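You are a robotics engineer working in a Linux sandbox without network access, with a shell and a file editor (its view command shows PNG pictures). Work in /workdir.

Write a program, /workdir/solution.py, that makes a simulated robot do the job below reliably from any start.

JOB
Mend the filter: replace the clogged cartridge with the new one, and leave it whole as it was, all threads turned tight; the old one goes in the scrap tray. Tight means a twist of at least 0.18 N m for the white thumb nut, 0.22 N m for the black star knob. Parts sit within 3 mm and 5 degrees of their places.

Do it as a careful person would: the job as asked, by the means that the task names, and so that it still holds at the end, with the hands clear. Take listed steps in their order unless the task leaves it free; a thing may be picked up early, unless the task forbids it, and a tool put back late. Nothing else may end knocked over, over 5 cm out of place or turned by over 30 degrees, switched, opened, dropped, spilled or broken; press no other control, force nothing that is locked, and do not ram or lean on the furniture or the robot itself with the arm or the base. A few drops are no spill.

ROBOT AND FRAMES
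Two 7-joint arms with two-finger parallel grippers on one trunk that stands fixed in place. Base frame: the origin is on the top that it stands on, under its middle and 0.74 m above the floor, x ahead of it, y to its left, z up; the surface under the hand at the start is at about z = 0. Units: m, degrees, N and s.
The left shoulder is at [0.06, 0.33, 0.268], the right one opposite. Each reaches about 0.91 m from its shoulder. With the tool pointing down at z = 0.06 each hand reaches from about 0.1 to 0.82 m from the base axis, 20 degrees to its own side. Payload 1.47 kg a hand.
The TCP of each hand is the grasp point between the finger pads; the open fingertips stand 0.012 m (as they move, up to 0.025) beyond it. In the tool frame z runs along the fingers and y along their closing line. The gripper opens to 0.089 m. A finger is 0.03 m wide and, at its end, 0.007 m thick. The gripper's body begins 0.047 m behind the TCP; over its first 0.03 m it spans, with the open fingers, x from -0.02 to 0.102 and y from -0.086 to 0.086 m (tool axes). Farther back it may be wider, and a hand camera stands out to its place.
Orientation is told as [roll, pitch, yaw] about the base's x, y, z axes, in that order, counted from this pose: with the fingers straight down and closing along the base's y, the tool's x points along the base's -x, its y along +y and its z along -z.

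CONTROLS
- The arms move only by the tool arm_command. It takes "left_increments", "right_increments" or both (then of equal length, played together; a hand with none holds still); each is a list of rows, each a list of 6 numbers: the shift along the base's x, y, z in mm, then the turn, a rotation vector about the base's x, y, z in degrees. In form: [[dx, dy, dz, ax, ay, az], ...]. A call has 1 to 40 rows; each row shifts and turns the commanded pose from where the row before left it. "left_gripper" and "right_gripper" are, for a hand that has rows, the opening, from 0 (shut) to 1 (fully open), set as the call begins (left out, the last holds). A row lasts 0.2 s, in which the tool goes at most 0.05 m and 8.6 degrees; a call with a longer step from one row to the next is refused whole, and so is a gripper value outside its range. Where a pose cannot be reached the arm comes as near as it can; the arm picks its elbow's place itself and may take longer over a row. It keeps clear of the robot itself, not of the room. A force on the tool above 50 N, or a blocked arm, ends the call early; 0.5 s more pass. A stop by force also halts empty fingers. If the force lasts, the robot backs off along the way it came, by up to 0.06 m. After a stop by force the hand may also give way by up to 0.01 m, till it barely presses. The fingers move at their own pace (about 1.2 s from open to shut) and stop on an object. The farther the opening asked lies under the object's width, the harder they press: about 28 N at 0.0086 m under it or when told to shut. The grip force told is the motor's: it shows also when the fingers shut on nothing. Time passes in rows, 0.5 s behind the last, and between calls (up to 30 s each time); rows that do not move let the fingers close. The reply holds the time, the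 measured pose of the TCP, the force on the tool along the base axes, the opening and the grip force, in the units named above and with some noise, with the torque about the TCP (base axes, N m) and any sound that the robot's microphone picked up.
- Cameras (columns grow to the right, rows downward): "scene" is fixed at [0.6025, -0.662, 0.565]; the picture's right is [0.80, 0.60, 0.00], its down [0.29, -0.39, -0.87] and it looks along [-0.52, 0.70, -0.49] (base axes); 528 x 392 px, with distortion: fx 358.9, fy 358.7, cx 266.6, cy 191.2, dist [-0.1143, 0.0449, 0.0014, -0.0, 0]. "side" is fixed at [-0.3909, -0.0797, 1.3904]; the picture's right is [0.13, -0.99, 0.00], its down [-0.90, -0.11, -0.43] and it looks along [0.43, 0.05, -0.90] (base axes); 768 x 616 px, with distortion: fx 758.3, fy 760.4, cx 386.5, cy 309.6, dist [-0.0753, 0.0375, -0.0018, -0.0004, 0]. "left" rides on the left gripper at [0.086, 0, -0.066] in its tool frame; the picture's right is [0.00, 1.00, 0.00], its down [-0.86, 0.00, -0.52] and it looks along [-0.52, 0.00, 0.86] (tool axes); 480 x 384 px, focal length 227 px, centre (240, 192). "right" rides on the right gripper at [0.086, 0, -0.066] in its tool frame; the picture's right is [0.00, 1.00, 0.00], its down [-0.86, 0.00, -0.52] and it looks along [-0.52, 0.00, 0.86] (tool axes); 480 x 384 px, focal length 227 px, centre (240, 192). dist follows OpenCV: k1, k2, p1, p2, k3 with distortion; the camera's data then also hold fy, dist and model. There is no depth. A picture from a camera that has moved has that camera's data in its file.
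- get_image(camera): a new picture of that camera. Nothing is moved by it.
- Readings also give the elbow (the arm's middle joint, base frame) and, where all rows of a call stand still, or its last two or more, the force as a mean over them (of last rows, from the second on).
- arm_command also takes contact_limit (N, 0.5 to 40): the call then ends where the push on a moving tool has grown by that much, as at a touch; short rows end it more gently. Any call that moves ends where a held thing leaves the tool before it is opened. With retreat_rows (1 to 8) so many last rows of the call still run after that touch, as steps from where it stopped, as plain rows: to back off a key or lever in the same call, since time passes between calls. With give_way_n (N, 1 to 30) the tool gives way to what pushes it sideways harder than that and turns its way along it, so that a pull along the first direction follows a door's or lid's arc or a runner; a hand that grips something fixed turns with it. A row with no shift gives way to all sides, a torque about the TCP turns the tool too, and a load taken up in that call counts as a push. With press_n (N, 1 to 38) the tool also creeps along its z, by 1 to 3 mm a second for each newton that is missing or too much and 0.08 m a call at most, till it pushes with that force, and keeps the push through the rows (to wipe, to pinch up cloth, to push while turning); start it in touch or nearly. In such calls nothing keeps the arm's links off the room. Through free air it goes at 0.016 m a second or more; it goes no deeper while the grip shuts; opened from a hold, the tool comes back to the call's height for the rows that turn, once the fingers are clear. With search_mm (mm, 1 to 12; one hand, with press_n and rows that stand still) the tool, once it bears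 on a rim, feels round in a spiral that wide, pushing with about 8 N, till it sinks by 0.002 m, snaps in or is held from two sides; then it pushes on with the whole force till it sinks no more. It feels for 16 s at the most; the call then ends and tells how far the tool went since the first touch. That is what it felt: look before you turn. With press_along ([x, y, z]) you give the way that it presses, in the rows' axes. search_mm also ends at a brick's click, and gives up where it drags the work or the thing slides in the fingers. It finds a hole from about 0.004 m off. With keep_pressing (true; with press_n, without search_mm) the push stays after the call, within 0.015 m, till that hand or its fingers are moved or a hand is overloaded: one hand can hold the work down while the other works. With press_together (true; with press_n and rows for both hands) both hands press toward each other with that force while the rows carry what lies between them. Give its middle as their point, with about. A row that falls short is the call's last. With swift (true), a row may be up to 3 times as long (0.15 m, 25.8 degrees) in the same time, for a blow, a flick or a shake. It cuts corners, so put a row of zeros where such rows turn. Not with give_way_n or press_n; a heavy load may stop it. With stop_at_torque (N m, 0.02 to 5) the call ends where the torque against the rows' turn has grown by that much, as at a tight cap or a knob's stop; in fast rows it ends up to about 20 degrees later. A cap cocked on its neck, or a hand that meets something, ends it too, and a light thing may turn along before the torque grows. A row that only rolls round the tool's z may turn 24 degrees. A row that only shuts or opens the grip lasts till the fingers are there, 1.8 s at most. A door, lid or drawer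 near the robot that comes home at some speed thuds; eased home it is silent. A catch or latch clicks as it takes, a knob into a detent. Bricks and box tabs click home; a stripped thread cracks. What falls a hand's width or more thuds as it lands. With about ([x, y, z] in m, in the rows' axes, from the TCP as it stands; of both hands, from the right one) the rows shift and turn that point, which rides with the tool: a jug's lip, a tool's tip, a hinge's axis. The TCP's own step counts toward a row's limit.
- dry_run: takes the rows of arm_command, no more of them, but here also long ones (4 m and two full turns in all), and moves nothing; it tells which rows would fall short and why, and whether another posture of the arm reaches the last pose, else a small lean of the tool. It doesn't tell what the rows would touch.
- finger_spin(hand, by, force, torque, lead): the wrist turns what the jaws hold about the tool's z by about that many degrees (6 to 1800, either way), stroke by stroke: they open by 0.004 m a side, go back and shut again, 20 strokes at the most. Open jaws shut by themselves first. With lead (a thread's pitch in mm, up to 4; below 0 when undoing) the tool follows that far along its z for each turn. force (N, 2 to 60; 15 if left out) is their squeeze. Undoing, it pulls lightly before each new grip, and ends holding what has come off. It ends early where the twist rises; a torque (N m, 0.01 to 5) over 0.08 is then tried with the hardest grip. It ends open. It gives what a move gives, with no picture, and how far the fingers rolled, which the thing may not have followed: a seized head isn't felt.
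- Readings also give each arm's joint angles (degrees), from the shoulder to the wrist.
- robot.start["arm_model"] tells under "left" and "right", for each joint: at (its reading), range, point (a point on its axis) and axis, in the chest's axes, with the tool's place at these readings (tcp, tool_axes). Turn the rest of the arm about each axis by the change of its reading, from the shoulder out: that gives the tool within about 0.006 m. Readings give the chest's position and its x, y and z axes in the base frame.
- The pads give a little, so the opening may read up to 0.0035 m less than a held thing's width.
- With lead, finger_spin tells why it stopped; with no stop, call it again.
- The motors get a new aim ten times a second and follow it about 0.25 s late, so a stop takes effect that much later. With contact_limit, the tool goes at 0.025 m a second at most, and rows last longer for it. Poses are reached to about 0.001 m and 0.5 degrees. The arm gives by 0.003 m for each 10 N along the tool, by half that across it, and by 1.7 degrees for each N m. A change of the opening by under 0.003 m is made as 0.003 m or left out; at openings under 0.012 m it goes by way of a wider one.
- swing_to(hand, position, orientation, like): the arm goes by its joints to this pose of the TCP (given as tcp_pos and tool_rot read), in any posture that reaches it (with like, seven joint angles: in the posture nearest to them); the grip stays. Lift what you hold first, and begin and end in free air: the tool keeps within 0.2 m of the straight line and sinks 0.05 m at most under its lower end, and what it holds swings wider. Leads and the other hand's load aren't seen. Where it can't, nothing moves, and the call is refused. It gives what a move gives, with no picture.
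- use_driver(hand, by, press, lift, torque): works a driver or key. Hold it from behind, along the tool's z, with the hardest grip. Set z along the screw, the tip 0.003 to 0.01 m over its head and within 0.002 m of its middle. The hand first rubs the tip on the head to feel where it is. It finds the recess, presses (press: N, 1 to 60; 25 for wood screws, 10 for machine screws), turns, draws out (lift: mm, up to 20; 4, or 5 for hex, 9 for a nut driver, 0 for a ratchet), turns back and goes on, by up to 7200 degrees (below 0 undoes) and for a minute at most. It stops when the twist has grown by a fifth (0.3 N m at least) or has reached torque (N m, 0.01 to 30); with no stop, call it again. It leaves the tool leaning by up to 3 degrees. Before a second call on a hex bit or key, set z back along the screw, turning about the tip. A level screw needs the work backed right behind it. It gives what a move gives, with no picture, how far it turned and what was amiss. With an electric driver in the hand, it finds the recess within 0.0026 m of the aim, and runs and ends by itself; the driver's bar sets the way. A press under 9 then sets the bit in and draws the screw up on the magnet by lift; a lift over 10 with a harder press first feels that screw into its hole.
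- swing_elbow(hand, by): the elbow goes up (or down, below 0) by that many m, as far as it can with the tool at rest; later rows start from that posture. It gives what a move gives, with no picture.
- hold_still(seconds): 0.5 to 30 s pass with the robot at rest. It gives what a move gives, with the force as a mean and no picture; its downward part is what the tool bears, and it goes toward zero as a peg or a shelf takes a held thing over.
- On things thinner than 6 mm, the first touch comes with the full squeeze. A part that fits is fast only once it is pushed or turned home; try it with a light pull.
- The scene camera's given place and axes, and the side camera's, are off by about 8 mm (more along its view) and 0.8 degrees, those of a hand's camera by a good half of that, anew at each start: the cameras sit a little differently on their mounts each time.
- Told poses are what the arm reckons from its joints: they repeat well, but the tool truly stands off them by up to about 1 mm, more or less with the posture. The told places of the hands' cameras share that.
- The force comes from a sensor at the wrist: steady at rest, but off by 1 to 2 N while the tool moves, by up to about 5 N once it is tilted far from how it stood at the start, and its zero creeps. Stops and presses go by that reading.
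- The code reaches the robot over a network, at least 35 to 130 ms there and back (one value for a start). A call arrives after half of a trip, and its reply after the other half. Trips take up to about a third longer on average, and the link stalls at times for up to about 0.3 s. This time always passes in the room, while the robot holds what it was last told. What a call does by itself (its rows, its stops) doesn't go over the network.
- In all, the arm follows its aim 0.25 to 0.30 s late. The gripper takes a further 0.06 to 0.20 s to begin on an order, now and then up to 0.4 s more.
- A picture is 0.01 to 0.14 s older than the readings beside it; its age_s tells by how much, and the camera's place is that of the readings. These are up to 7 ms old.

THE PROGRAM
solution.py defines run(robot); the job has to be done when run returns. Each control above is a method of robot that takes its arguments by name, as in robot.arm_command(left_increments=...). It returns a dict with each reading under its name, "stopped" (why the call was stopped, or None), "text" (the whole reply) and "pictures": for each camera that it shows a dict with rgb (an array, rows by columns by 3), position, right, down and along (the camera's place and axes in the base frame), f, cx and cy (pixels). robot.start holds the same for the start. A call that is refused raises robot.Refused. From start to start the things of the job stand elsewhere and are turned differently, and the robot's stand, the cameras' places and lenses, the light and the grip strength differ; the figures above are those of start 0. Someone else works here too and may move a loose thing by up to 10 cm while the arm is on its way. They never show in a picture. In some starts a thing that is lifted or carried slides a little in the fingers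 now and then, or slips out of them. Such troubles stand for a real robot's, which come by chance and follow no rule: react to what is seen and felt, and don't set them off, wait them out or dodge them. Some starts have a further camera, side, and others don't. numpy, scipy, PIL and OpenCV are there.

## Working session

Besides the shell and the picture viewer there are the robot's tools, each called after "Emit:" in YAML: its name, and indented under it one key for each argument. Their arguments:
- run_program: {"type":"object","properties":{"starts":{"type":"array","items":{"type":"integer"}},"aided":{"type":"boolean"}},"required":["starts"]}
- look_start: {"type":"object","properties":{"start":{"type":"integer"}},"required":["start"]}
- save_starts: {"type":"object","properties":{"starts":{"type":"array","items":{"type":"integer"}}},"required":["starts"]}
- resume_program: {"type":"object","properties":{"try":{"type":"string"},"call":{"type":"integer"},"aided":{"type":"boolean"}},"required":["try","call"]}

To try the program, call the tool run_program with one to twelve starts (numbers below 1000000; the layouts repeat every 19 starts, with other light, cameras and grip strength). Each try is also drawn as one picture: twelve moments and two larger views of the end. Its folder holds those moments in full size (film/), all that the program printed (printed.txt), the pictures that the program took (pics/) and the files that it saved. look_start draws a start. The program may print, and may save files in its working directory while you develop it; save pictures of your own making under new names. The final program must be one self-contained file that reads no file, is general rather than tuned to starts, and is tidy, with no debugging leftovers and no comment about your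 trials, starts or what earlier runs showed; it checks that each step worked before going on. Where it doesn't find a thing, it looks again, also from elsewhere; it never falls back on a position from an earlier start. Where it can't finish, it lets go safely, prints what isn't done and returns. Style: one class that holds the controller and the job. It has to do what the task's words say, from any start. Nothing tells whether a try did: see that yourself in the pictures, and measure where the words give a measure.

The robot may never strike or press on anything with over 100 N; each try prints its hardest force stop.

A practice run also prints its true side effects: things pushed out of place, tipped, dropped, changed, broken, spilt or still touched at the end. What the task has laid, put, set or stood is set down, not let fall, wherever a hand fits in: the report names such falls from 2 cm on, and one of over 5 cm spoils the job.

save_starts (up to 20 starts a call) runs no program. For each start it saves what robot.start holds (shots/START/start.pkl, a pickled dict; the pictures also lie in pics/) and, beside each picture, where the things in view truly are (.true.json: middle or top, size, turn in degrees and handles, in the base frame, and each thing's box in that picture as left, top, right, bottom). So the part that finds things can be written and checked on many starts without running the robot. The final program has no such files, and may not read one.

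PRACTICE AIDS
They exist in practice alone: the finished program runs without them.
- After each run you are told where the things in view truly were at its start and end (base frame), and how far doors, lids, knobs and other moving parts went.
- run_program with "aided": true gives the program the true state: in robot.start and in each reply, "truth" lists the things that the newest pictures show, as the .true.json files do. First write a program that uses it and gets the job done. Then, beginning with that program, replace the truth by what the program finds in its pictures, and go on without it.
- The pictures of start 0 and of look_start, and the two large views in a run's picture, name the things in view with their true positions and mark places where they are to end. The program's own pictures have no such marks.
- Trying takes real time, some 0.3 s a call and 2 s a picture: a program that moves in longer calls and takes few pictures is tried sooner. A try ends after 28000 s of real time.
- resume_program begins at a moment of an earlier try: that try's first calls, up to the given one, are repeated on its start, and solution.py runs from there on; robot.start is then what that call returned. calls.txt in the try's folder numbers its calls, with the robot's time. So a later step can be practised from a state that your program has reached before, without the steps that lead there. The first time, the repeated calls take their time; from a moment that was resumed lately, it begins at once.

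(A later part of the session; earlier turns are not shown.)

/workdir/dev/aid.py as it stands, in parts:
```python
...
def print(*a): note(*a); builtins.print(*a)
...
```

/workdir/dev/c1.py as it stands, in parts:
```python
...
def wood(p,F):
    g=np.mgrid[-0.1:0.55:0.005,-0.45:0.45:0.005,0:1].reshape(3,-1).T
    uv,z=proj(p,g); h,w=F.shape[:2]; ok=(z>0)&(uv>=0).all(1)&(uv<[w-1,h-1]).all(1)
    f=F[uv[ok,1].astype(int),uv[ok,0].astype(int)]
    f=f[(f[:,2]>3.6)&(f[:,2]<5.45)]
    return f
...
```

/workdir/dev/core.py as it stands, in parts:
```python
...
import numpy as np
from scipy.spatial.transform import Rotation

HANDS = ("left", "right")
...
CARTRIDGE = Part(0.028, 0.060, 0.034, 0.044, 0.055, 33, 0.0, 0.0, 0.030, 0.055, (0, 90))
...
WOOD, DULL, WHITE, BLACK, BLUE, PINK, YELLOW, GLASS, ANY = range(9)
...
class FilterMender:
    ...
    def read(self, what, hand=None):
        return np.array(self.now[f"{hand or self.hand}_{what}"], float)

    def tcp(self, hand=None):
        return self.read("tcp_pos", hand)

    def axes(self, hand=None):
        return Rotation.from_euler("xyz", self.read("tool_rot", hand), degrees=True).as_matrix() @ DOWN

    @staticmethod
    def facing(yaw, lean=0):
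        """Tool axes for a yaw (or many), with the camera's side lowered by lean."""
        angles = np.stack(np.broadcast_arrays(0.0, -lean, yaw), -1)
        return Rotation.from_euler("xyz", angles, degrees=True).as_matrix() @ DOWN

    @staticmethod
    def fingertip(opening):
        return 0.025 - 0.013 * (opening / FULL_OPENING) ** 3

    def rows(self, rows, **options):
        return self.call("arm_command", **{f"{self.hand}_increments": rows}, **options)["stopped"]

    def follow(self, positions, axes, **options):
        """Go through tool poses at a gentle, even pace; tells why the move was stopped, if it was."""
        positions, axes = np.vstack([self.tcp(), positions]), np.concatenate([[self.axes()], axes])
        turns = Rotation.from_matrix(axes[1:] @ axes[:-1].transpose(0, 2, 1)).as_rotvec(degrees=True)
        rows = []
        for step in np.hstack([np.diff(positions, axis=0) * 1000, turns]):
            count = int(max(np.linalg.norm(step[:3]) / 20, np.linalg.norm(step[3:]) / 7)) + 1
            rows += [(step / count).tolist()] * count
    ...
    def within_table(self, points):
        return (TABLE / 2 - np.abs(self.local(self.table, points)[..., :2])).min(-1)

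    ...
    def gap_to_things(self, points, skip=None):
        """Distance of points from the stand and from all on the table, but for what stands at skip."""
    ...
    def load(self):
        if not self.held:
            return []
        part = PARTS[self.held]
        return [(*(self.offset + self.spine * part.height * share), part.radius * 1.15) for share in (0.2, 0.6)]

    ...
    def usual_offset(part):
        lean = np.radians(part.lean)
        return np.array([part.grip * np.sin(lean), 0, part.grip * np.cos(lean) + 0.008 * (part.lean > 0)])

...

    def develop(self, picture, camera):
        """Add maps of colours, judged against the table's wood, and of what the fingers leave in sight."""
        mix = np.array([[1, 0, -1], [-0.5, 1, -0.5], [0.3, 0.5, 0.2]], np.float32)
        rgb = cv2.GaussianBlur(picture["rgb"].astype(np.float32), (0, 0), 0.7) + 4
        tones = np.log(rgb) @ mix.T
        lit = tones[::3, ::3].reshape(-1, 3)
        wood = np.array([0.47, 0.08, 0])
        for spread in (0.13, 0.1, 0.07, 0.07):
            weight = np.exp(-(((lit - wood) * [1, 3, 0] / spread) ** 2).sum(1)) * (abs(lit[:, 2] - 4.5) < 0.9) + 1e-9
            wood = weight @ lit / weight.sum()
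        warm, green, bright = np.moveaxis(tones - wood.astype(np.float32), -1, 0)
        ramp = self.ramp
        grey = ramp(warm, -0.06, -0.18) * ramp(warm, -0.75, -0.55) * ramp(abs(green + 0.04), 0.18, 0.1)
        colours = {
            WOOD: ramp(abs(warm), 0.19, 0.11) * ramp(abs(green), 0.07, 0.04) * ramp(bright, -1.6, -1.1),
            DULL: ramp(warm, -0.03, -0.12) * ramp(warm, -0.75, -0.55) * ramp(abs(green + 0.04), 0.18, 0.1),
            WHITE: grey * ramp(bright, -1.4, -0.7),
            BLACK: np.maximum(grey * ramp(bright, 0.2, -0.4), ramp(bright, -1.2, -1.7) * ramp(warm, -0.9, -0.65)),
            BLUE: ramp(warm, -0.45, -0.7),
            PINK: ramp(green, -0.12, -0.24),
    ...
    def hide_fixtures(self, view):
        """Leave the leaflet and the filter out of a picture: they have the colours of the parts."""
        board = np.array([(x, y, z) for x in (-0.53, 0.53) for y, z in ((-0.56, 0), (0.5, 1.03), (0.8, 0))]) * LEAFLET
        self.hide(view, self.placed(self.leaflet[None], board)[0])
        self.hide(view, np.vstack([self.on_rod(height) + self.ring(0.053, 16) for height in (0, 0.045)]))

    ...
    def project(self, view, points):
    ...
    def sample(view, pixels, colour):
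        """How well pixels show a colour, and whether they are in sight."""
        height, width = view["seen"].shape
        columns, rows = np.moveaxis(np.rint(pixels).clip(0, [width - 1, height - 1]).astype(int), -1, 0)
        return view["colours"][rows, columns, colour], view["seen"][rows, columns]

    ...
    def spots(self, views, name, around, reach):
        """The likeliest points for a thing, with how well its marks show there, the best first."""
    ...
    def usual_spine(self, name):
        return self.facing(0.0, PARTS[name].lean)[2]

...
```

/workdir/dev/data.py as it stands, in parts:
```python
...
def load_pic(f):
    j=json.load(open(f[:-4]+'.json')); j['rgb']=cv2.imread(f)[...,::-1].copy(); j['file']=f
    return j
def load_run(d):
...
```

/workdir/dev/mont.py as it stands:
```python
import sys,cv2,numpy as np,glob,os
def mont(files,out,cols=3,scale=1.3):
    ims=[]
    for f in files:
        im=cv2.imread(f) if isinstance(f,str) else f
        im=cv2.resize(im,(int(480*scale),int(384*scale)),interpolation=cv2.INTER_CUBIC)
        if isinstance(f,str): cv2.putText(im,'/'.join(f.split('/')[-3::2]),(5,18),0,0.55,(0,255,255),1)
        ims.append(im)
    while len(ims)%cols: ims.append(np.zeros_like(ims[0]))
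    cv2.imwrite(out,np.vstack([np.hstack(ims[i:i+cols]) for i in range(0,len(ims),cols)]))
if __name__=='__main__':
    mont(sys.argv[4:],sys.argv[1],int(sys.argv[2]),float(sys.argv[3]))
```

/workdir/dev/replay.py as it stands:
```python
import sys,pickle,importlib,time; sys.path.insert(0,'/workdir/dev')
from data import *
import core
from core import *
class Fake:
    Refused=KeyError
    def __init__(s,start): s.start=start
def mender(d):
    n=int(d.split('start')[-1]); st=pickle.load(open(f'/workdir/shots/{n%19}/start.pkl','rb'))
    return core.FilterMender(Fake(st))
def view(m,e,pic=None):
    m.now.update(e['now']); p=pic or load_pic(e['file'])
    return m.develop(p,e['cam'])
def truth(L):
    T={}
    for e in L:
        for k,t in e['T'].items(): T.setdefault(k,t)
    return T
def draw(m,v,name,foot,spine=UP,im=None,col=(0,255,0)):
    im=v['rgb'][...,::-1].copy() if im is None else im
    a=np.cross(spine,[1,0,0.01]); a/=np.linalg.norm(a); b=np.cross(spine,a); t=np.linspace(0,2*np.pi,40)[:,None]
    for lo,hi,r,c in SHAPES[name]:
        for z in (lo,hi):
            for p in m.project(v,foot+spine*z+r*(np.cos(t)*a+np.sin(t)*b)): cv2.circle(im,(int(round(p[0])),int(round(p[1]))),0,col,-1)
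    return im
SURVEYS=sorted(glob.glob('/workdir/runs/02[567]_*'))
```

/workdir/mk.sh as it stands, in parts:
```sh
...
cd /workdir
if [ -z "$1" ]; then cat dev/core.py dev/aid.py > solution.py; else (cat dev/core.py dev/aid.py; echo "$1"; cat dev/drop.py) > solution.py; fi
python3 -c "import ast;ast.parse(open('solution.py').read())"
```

View /workdir/v/a.png

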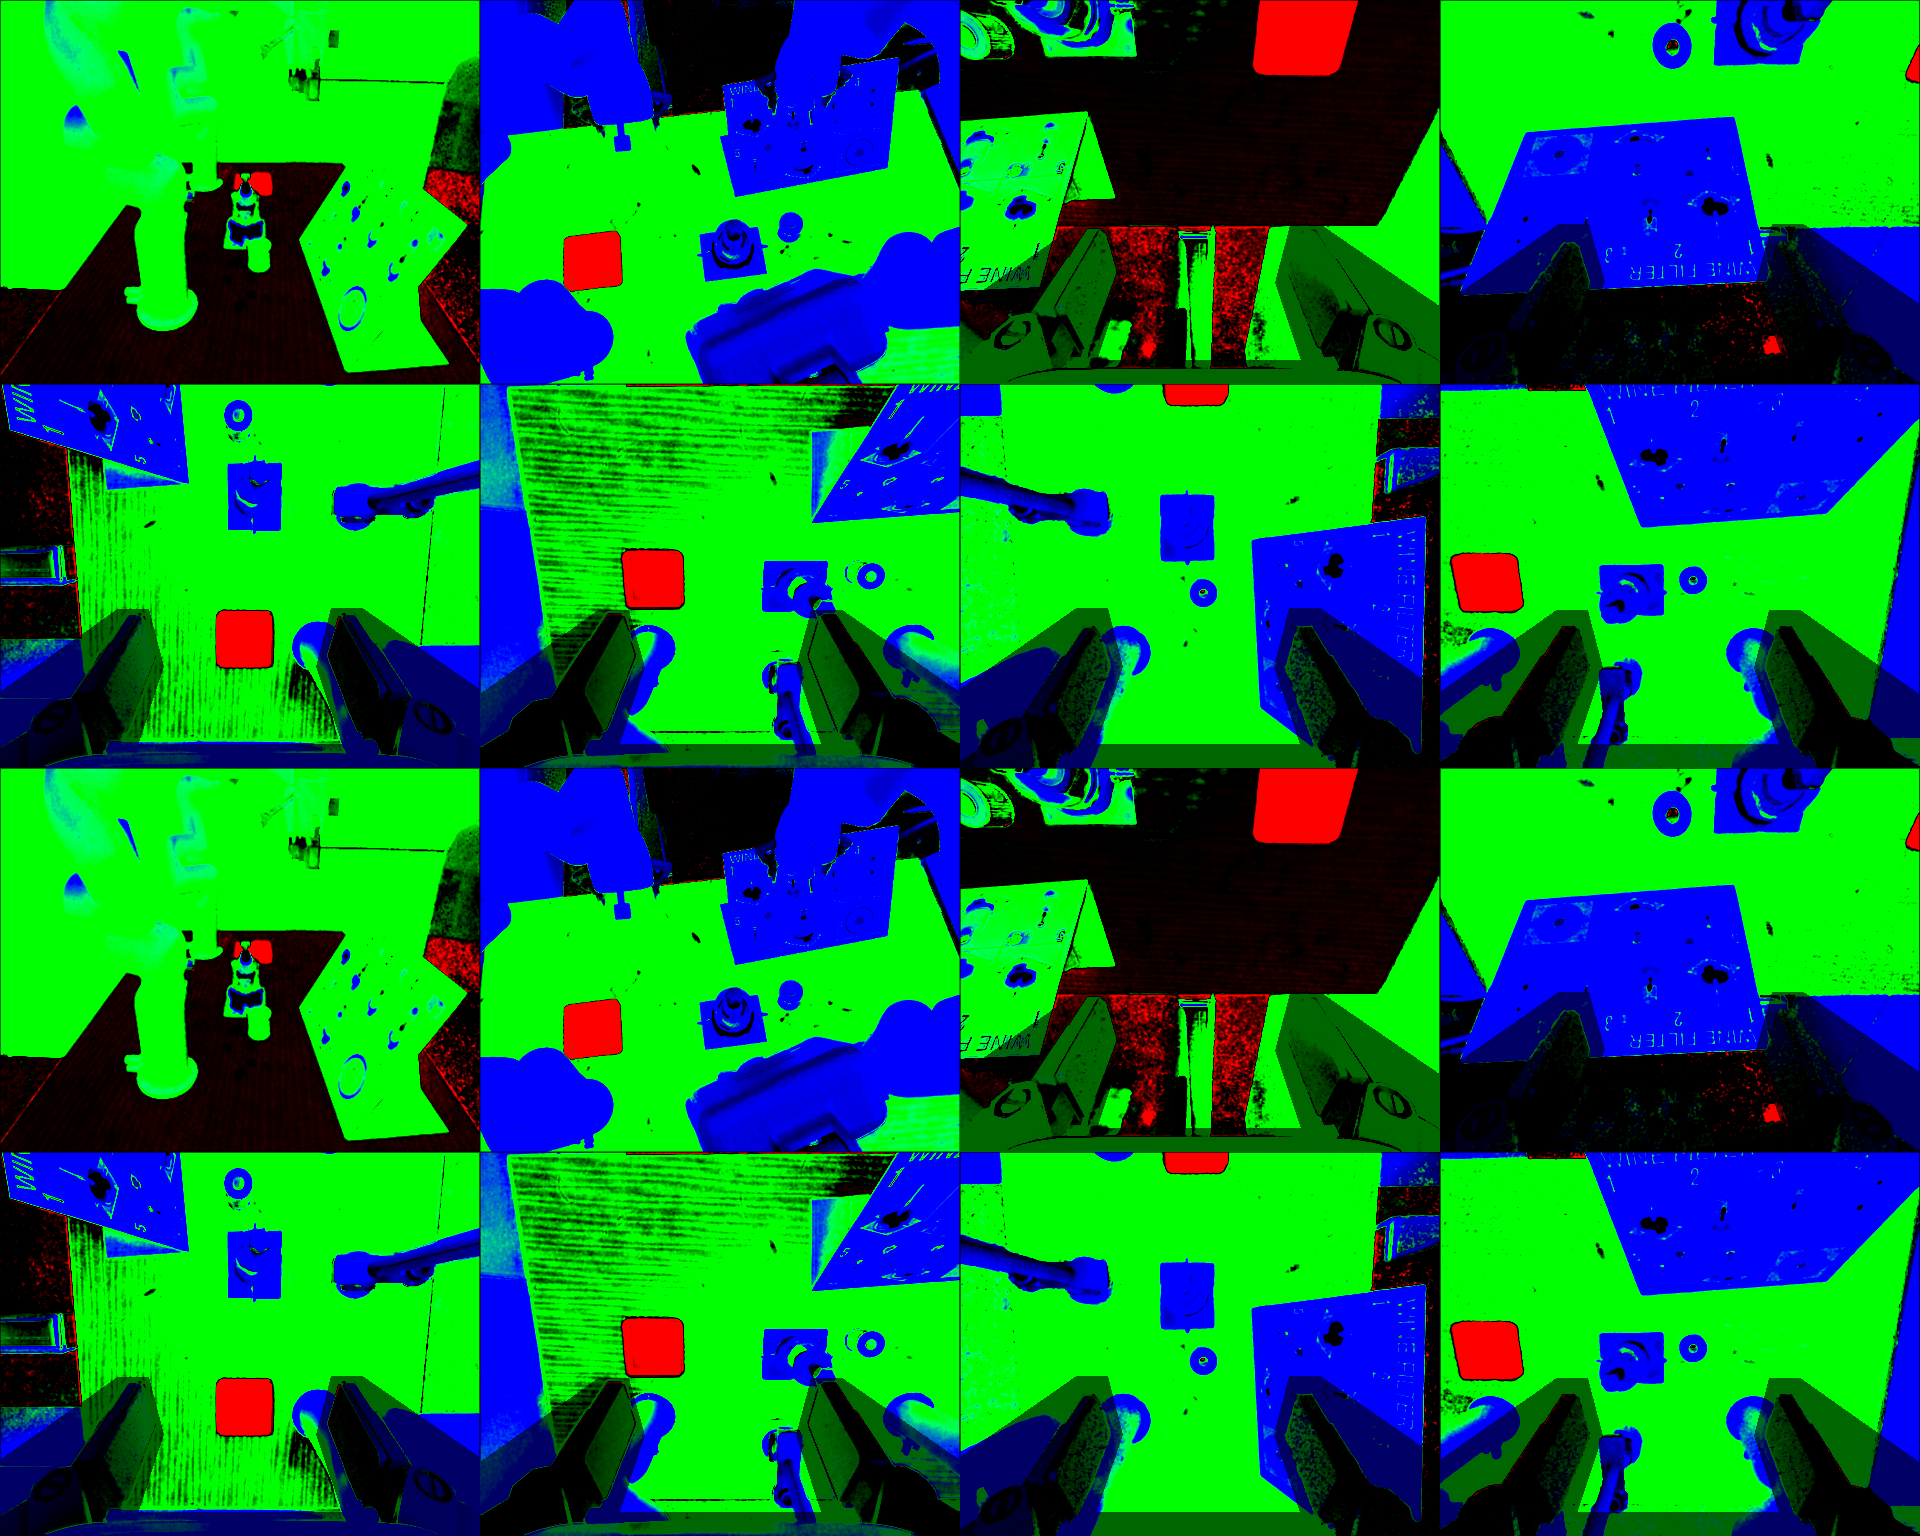

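```bash
cd /workdir/dev && cat > t_wood.py <<'EOF'
from replay import *
from multiprocessing import Pool
mix = np.array([[1, 0, -1], [-0.5, 1, -0.5], [0.3, 0.5, 0.2]], np.float32)
def one(d):
    try: L=load_run(d)
    except Exception: return []
    m=mender(d); T=truth(L); out=[]
    if 'black star knob' not in T: return []
    f=np.r_[T['black star knob']['centre'][:2],0]; m.places={'filter':f}
    if 'scrap tray' in T: m.places['tray']=np.r_[T['scrap tray']['centre'][:2],0]
    t=T.get('leaflet')
    if t: y=np.radians(t['yaw']); m.leaflet=np.r_[np.array(t['centre'][:2])+0.02*np.array([np.sin(y),-np.cos(y)]),t['yaw']]
    else: m.leaflet=np.array([-.2,-.05,128])
    m.table=np.array([f[0],f[1],90 if abs(f[0]-.22)<.005 else 135])
    G=np.mgrid[-.4:.9:.012,-.7:.7:.012,0:1].reshape(3,-1).T; G=G[(m.within_table(G)>.03)&(m.gap_to_things(G)>.04)]
    for e in L:
        p=load_pic(e['file']); m.now.update(e['now']); v=m.develop(p,e['cam']); m.hide_fixtures(v)
        tones=np.log(cv2.GaussianBlur(p['rgb'].astype(np.float32),(0,0),.7)+4)@mix.T
        px=m.project(v,G); seen=m.sample(v,px,ANY)[1]>0
        c,r=np.rint(px[seen]).astype(int).T
        if len(c)<30: continue
        tt=tones[r,c]; out.append((e['file'],e['cam'],np.median(tt,0),tones[::4,::4].reshape(-1,3).astype(np.float16),float(np.mean(v['colours'][r,c,WOOD]))))
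    return out
if __name__=='__main__':
    R=sum(Pool(2).map(one,sorted(glob.glob('/workdir/runs/02[5-9]_*')+glob.glob('/workdir/runs/03[023]_*'))),[])
    pickle.dump(R,open('/tmp/wood.pkl','wb')); print(len(R))
    for d in sorted({r[0].split('/')[3] for r in R}):
        s=d
        for cam in ('scene','side','left','right'):
            w=np.array([r[2] for r in R if r[1]==cam and f'/{d}/' in r[0]])
            if len(w): s+=f' {cam[:2]} {w[:,0].min():.2f}-{w[:,0].max():.2f} g{np.median(w[:,1]):.2f}'
        print(s,'bad',sum(r[4]<.4 for r in R if f'/{d}/' in r[0]))
EOF
export OMP_NUM_THREADS=1 OPENBLAS_NUM_THREADS=1; time python3 t_wood.py
```

```text
2457
025_start1 sc 0.50-0.50 g0.09 si 0.51-0.51 g0.07 le 0.47-0.53 g0.07 ri 0.52-0.55 g0.07 bad 0
026_start0 sc 0.42-0.42 g0.09 si 0.42-0.42 g0.09 le 0.42-0.48 g0.08 ri 0.47-0.50 g0.08 bad 0
026_start10 sc 0.32-0.32 g0.10 si 0.40-0.40 g0.09 le 0.30-0.37 g0.09 ri 0.40-0.40 g0.09 bad 0
026_start2 sc 0.48-0.48 g0.08 si 0.44-0.44 g0.09 le 0.44-0.49 g0.08 ri 0.43-0.46 g0.08 bad 0
026_start3 sc 0.47-0.47 g0.08 si 0.44-0.44 g0.08 le 0.44-0.51 g0.09 ri 0.44-0.49 g0.08 bad 0
026_start4 sc 0.61-0.61 g0.05 si 0.34-0.34 g0.06 le 0.50-0.52 g0.06 ri 0.47-0.53 g0.07 bad 0
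026_start5 sc 0.52-0.52 g0.09 si 0.50-0.50 g0.10 le 0.49-0.54 g0.10 ri 0.43-0.46 g0.11 bad 0
026_start6 sc 0.43-0.43 g0.07 si 0.44-0.44 g0.06 le 0.43-0.50 g0.05 ri 0.45-0.48 g0.07 bad 0
026_start7 sc 0.40-0.40 g0.08 si 0.40-0.40 g0.07 le 0.33-0.38 g0.08 ri 0.33-0.36 g0.09 bad 0
026_start8 sc 0.46-0.46 g0.07 si 0.41-0.41 g0.07 le 0.37-0.44 g0.08 ri 0.40-0.45 g0.07 bad 0
026_start9 sc 0.44-0.44 g0.08 si 0.49-0.49 g0.09 le 0.34-0.39 g0.10 ri 0.40-0.40 g0.10 bad 0
027_start11 sc 0.45-0.45 g0.08 si 0.33-0.33 g0.11 le 0.40-0.44 g0.09 ri 0.50-0.53 g0.07 bad 0
027_start12 sc 0.48-0.48 g0.07 si 0.56-0.56 g0.07 le 0.37-0.42 g0.09 ri 0.39-0.43 g0.08 bad 0
027_start13 sc 0.45-0.45 g0.10 si 0.44-0.44 g0.08 le 0.51-0.56 g0.08 ri 0.45-0.46 g0.08 bad 0
027_start14 sc 0.42-0.42 g0.08 si 0.47-0.47 g0.08 le 0.40-0.45 g0.08 ri 0.45-0.50 g0.06 bad 0
027_start15 sc 0.39-0.39 g0.05 si 0.47-0.47 g0.08 le 0.38-0.43 g0.09 ri 0.36-0.41 g0.09 bad 0
027_start16 sc 0.44-0.44 g0.09 si 0.51-0.51 g0.07 le 0.51-0.56 g0.08 ri 0.50-0.51 g0.08 bad 0
027_start17 sc 0.57-0.57 g0.10 si 0.47-0.47 g0.10 le 0.54-0.60 g0.10 ri 0.47-0.52 g0.10 bad 0
027_start18 sc 0.43-0.43 g0.10 si 0.37-0.37 g0.08 le 0.38-0.46 g0.10 ri 0.43-0.48 g0.08 bad 0
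027_start23 sc 0.30-0.30 g0.09 si 0.33-0.33 g0.06 le 0.39-0.41 g0.07 ri 0.45-0.48 g0.06 bad 0
028_start0 sc 0.42-0.42 g0.09 si 0.40-0.42 g0.09 le 0.42-0.50 g0.08 ri 0.47-0.50 g0.08 bad 0
028_start1 sc 0.50-0.50 g0.09 si 0.49-0.51 g0.07 le 0.49-0.53 g0.07 ri 0.50-0.56 g0.07 bad 0
028_start12 sc 0.47-0.48 g0.07 si 0.54-0.56 g0.07 le 0.32-0.44 g0.09 ri 0.39-0.43 g0.08 bad 0
028_start3 sc 0.47-0.47 g0.08 si 0.43-0.44 g0.08 le 0.44-0.51 g0.09 ri 0.44-0.49 g0.08 bad 0
028_start4 sc 0.61-0.61 g0.05 si 0.34-0.35 g0.07 le 0.50-0.52 g0.06 ri 0.44-0.55 g0.07 bad 0
028_start9 sc 0.44-0.44 g0.08 si 0.49-0.49 g0.09 le 0.34-0.39 g0.10 ri 0.40-0.40 g0.10 bad 0
029_start1 sc 0.50-0.50 g0.09 si 0.51-0.51 g0.07 le 0.49-0.53 g0.07 ri 0.51-0.55 g0.07 bad 0
029_start19 sc 0.52-0.52 g0.09 si 0.46-0.46 g0.08 le 0.52-0.55 g0.09 ri 0.52-0.58 g0.07 bad 0
029_start21 sc 0.39-0.40 g0.08 si 0.52-0.54 g0.07 le 0.43-0.48 g0.08 ri 0.37-0.50 g0.05 bad 0
029_start26 sc 0.54-0.54 g0.08 si 0.45-0.45 g0.09 le 0.50-0.54 g0.08 ri 0.42-0.53 g0.08 bad 0
029_start27 sc 0.47-0.47 g0.09 si 0.45-0.46 g0.08 le 0.25-0.48 g0.09 ri 0.43-0.45 g0.09 bad 0
029_start3 sc 0.47-0.47 g0.08 si 0.41-0.44 g0.08 le 0.33-0.51 g0.09 ri 0.39-0.50 g0.08 bad 0
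029_start4 sc 0.61-0.61 g0.05 si 0.34-0.35 g0.07 le 0.50-0.52 g0.06 ri 0.47-0.55 g0.08 bad 0
029_start9 sc 0.44-0.44 g0.08 si 0.49-0.50 g0.09 le 0.14-0.39 g0.10 ri 0.40-0.40 g0.10 bad 0
030_start1 sc 0.50-0.50 g0.09 si 0.51-0.51 g0.07 le 0.49-0.53 g0.07 ri 0.42-0.58 g0.07 bad 0
030_start2 sc 0.48-0.48 g0.08 si 0.44-0.44 g0.09 le 0.44-0.49 g0.08 ri 0.35-0.49 g0.08 bad 0
030_start4 sc 0.61-0.61 g0.05 si 0.34-0.34 g0.06 le 0.33-0.54 g0.06 ri 0.40-0.55 g0.08 bad 2
030_start9 sc 0.44-0.44 g0.08 si 0.49-0.49 g0.09 le 0.08-0.39 g0.10 ri 0.16-0.43 g0.09 bad 12
032_start1 sc 0.50-0.50 g0.09 si 0.52-0.52 g0.07 le 0.49-0.53 g0.07 ri 0.49-0.58 g0.07 bad 0
032_start13 sc 0.45-0.45 g0.10 si 0.44-0.44 g0.08 le 0.47-0.58 g0.08 ri 0.45-0.46 g0.08 bad 0
032_start2 sc 0.47-0.48 g0.08 si 0.43-0.44 g0.09 le 0.29-0.50 g0.08 ri 0.36-0.48 g0.08 bad 0
032_start5 sc 0.52-0.52 g0.09 si 0.50-0.50 g0.10 le 0.42-0.55 g0.10 ri 0.40-0.48 g0.11 bad 0
032_start8 sc 0.46-0.46 g0.07 si 0.41-0.41 g0.07 le 0.35-0.45 g0.08 ri 0.40-0.45 g0.07 bad 0
032_start9 sc 0.44-0.44 g0.08 si 0.49-0.49 g0.09 le 0.30-0.41 g0.10 ri 0.40-0.41 g0.10 bad 0
033_start20 sc 0.61-0.61 g0.10 si 0.56-0.57 g0.10 le 0.62-0.73 g0.09 ri 0.59-0.64 g0.09 bad 17
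033_start22 sc 0.53-0.53 g0.08 si 0.49-0.51 g0.09 le 0.53-0.62 g0.09 ri 0.49-0.60 g0.08 bad 0
033_start24 sc 0.46-0.48 g0.09 si 0.45-0.46 g0.07 le 0.42-0.47 g0.09 ri 0.44-0.46 g0.08 bad 0
033_start25 sc 0.55-0.55 g0.07 si 0.53-0.53 g0.08 le 0.44-0.57 g0.09 ri 0.54-0.57 g0.08 bad 0
033_start28 sc 0.22-0.22 g0.10 si 0.36-0.36 g0.08 le 0.33-0.33 g0.10 ri 0.43-0.43 g0.09 bad 0
033_start29 sc 0.53-0.53 g0.08 si 0.48-0.48 g0.08 le 0.47-0.47 g0.08 ri 0.51-0.51 g0.08 bad 0
033_start30 sc 0.56-0.56 g0.10 si 0.54-0.56 g0.10 le 0.42-0.53 g0.11 ri 0.54-0.55 g0.11 bad 0
033_start31 sc 0.44-0.44 g0.09 si 0.58-0.60 g0.07 le 0.40-0.54 g0.07 ri 0.43-0.45 g0.09 bad 0
033_start32 sc 0.45-0.45 g0.09 si 0.43-0.43 g0.06 le 0.44-0.44 g0.09 ri 0.23-0.23 g0.08 bad 0
033_start33 sc 0.44-0.44 g0.08 si 0.39-0.42 g0.08 le 0.50-0.60 g0.07 ri 0.32-0.43 g0.08 bad 0
033_start35 sc 0.49-0.49 g0.06 si 0.43-0.43 g0.09 le 0.45-0.45 g0.10 ri 0.42-0.42 g0.08 bad 0
033_start42 sc 0.44-0.45 g0.08 si 0.37-0.38 g0.08 le 0.39-0.48 g0.07 ri 0.41-0.44 g0.08 bad 0
real	1m44.412s
user	2m59.388s
sys	0m13.095s
```

```bash
cd /workdir/dev && cat > t_wood2.py <<'EOF'
import pickle,numpy as np
from scipy.ndimage import gaussian_filter1d
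R=pickle.load(open('/tmp/wood.pkl','rb'))
ref={}
for f,c,w,_,_ in R: ref.setdefault((f.split('/')[3],c),[]).append(w[0])
ref={k:np.percentile(v,70) for k,v in ref.items()}
def shift(lit,wood,spreads):
    for spread in spreads:
        weight = np.exp(-(((lit - wood) * [1, 3, 0] / spread) ** 2).sum(1)) * (abs(lit[:, 2] - 4.5) < 0.9) + 1e-9
        wood = weight @ lit / weight.sum()
    return wood
def old(lit): return shift(lit,np.array([0.47, 0.08, 0]),(0.13, 0.1, 0.07, 0.07))
def new(lit,k,top=.85):
    w=np.exp(-((lit[:,1]-.08)/.05)**2)*(abs(lit[:,2]-4.5)<.9)
    h,e=np.histogram(lit[:,0],np.arange(.15,top,.02),weights=w); h=gaussian_filter1d(h,2,mode='constant')*np.exp(k*e[:-1])
    return shift(lit,np.array([e[h.argmax()]+.01,.08,0]),(.07,.07,.07))
for name,fn in [('old',old)]+[(k,lambda l,k=k:new(l,k)) for k in (4,7,10,14)]:
    for sh in (0,.12,-.12):
        E=[]
        for f,c,w,lit,_ in R[::2]:
            t=ref[(f.split('/')[3],c)]+sh
            if .2<t<.8: E.append((fn(lit.astype(np.float32)+[sh,0,0])[0]-t,f))
        e=np.array([x[0] for x in E]); print(name,sh,len(e),'low',(e<-.12).sum(),'high',(e>.1).sum(),'p1,p99',np.percentile(e,[1,99]).round(3),[x[1][14:] for x in E if abs(x[0])>.12][:4] if sh==0 else '')
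EOF
export OMP_NUM_THREADS=1 OPENBLAS_NUM_THREADS=1; time python3 t_wood2.py
```

```text
old 0 1229 low 11 high 0 p1,p99 [-0.082  0.029] ['033_start20/pics/001_scene.png', '033_start20/pics/003_left.png', '033_start20/pics/023_left.png', '033_start20/pics/088_left.png']
old 0.12 1205 low 71 high 0 p1,p99 [-0.296  0.023] 
old -0.12 1226 low 0 high 0 p1,p99 [-0.049  0.029] 
4 0 1229 low 2 high 0 p1,p99 [-0.05   0.029] ['032_start2/pics/846_right.png', '033_start30/pics/001_scene.png']
4 0.12 1205 low 3 high 0 p1,p99 [-0.049  0.029] 
4 -0.12 1226 low 0 high 0 p1,p99 [-0.049  0.029] 
7 0 1229 low 0 high 0 p1,p99 [-0.049  0.029] []
7 0.12 1205 low 0 high 0 p1,p99 [-0.047  0.03 ] 
7 -0.12 1226 low 0 high 0 p1,p99 [-0.049  0.029] 
10 0 1229 low 0 high 0 p1,p99 [-0.046  0.03 ] []
10 0.12 1205 low 0 high 0 p1,p99 [-0.046  0.03 ] 
10 -0.12 1226 low 0 high 0 p1,p99 [-0.046  0.03 ] 
14 0 1229 low 0 high 0 p1,p99 [-0.046  0.031] []
14 0.12 1205 low 0 high 0 p1,p99 [-0.046  0.032] 
14 -0.12 1226 low 0 high 0 p1,p99 [-0.046  0.031] 
real	1m28.478s
user	1m24.789s
sys	0m3.027s
```

```bash
cd /workdir && python3 - <<'EOF'
p='dev/core.py'; s=open(p).read()
def rep(a,b,n=1):
    global s
    assert s.count(a)==n,(a,s.count(a)); s=s.replace(a,b)
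a=s.index('        lit = tones[::3, ::3]'); b=s.index('        ramp = self.ramp')
s=s[:a]+'''        warm, green, bright = np.moveaxis(tones - self.wood_tone(tones[::3, ::3].reshape(-1, 3)), -1, 0)
'''+s[b:]
rep('''    def develop(self, picture, camera):''','''    @staticmethod
    def wood_tone(tones):
        """Warmth, greenness and brightness of the table: the warmest of a picture's common tones."""
        lit = np.abs(tones[:, 2] - 4.5) < 0.9
        counts, edges = np.histogram(tones[:, 0], np.arange(0.1, 0.9, 0.02),
                                     weights=lit * np.exp(-((tones[:, 1] - 0.08) / 0.05) ** 2))
        wood = [edges[(gaussian_filter1d(counts, 2, mode="constant") * np.exp(10 * edges[1:])).argmax()], 0.08, 0]
        for _ in range(4):
            weights = lit * np.exp(-(((tones - wood) * [1, 3, 0] / 0.07) ** 2).sum(1)) + 1e-9
            wood = weights @ tones / weights.sum()
        return wood.astype(np.float32)

    def develop(self, picture, camera):''')
rep('from scipy.spatial.transform','from scipy.ndimage import gaussian_filter1d\nfrom scipy.spatial.transform')
open(p,'w').write(s)
EOF
cd dev; cat > t_x.py <<'EOF'
from replay import *
from mont import mont
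ims=[]
d='/workdir/runs/033_start42'; L=load_run(d); m=mender(d)
for e in L:
    if e['file'].split('/')[-1][:3] in ('114','115','116','117'): 
        v=view(m,e); c=v['colours']; ims+=[v['rgb'][...,::-1].copy(),(np.dstack([c[...,WHITE],c[...,WOOD],c[...,YELLOW]])*255*(0.4+0.6*v['seen'][...,None])).astype(np.uint8)]
mont(ims[::2]+ims[1::2],'/workdir/v/a.png',4,1.0)
EOF
python3 t_x.py
```

```text
(no output)
```

View /workdir/v/a.png

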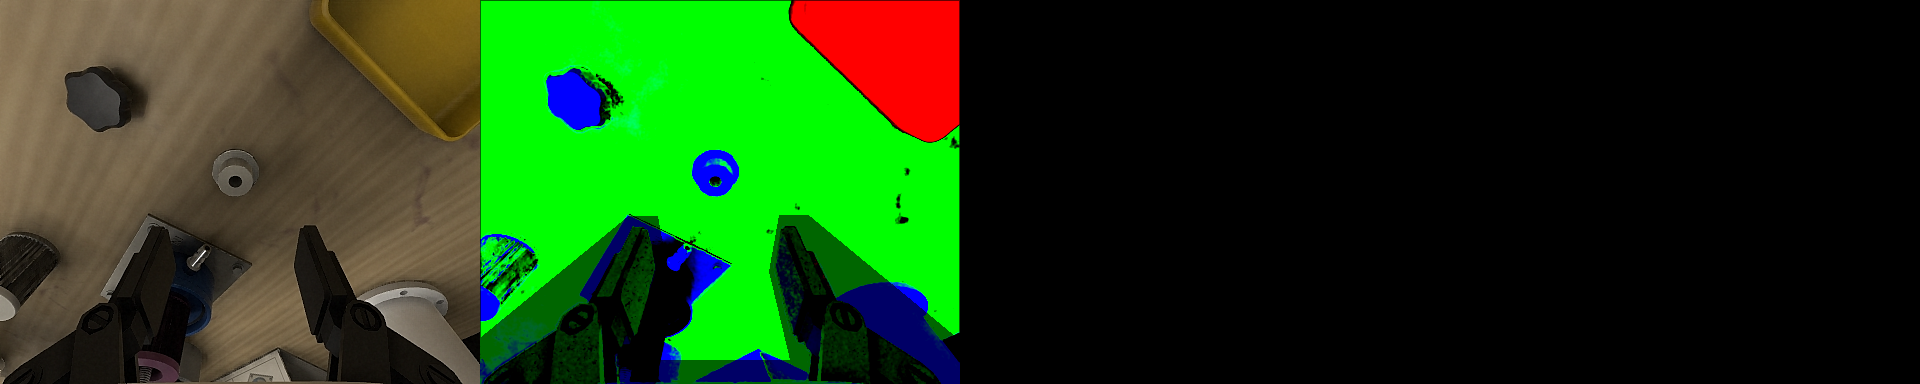

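```bash
cd /workdir/dev; sed -i "s/if e\['file'\].split.*:/if 572<e['now']['time']<574:/" t_x.py; sed -i "s/mont(ims\[::2\]+ims\[1::2\]/mont(ims[::2][-4:]+ims[1::2][-4:]/" t_x.py; python3 t_x.py
```

```text
(no output)
```

View /workdir/v/a.png

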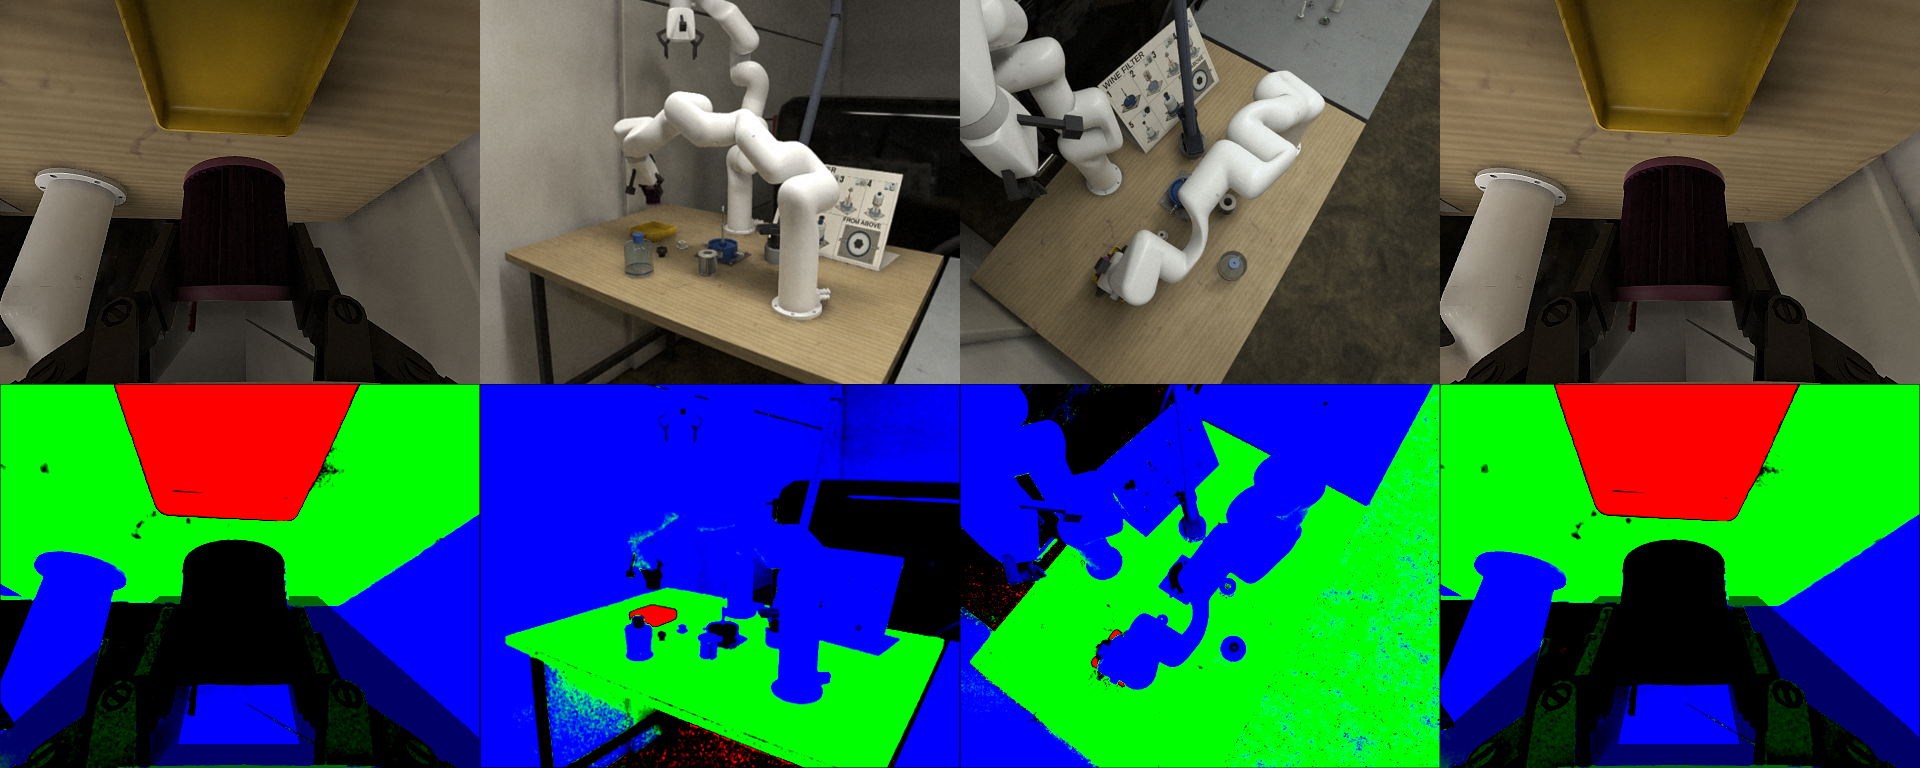

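```bash
cd /workdir/dev; cat > t_x.py <<'EOF'
from replay import *
for d in sorted(glob.glob('/workdir/runs/02[89]_*')+glob.glob('/workdir/runs/03[023]_*')):
    try: L=load_run(d)
    except Exception: continue
    m=mender(d); T=truth(L); m.table=np.array([.22,0,-90])
    for e,n in zip(L,L[1:]):
        if e['held']=='old cartridge' and e['cam'] in HANDS and n['cam']=='scene':
            m.held='old cartridge'; m.offset=m.usual_offset(CARTRIDGE); m.spine=m.usual_spine(m.held); m.hand=e['cam']
            v=view(m,e); t=np.array(T['scrap tray']['centre'])
            r=m.spots([v],'tray',t,.16); print(d[14:],((r[0][0]-t)*1000).round(),round(r[0][1],2),round(r[1][1],2))
EOF
python3 t_x.py
```

```text
028_start0 [-15.  -2.  -5.] 0.79 0.65
028_start1 [-17.   2.  -5.] 0.79 0.63
028_start12 [-21.   4.  -5.] 0.79 0.65
028_start3 [-15.   8.  -5.] 0.79 0.66
028_start4 [-17. -20.  -5.] 0.78 0.64
029_start21 [-9. -2. -5.] 0.76 0.62
029_start27 [-21.  -3.  -5.] 0.78 0.65
029_start3 [-12.  13.  -5.] 0.79 0.64
029_start4 [-17. -20.  -5.] 0.79 0.64
029_start9 [-5. -1. -5.] 0.79 0.6
030_start4 [-13. -22.  -5.] 0.79 0.65
032_start2 [-15.   6.  -5.] 0.77 0.65
033_start20 [-11.   6.  -5.] 0.79 0.61
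033_start22 [-23.  10.  -5.] 0.79 0.68
033_start24 [-9.  3. -5.] 0.77 0.7
033_start25 [-14.   5.  -5.] 0.79 0.64
033_start30 [-16.   6.  -5.] 0.79 0.64
033_start31 [-16.   7.  -5.] 0.79 0.65
033_start33 [-20.   9.  -5.] 0.79 0.68
033_start42 [-14. -11.  -5.] 0.78 0.68
033_start42 [-20. -15.  -5.] 0.73 0.61
033_start42 [ 10. -14.  -5.] 0.79 0.62
033_start42 [ 10. -14.  -5.] 0.77 0.65
```

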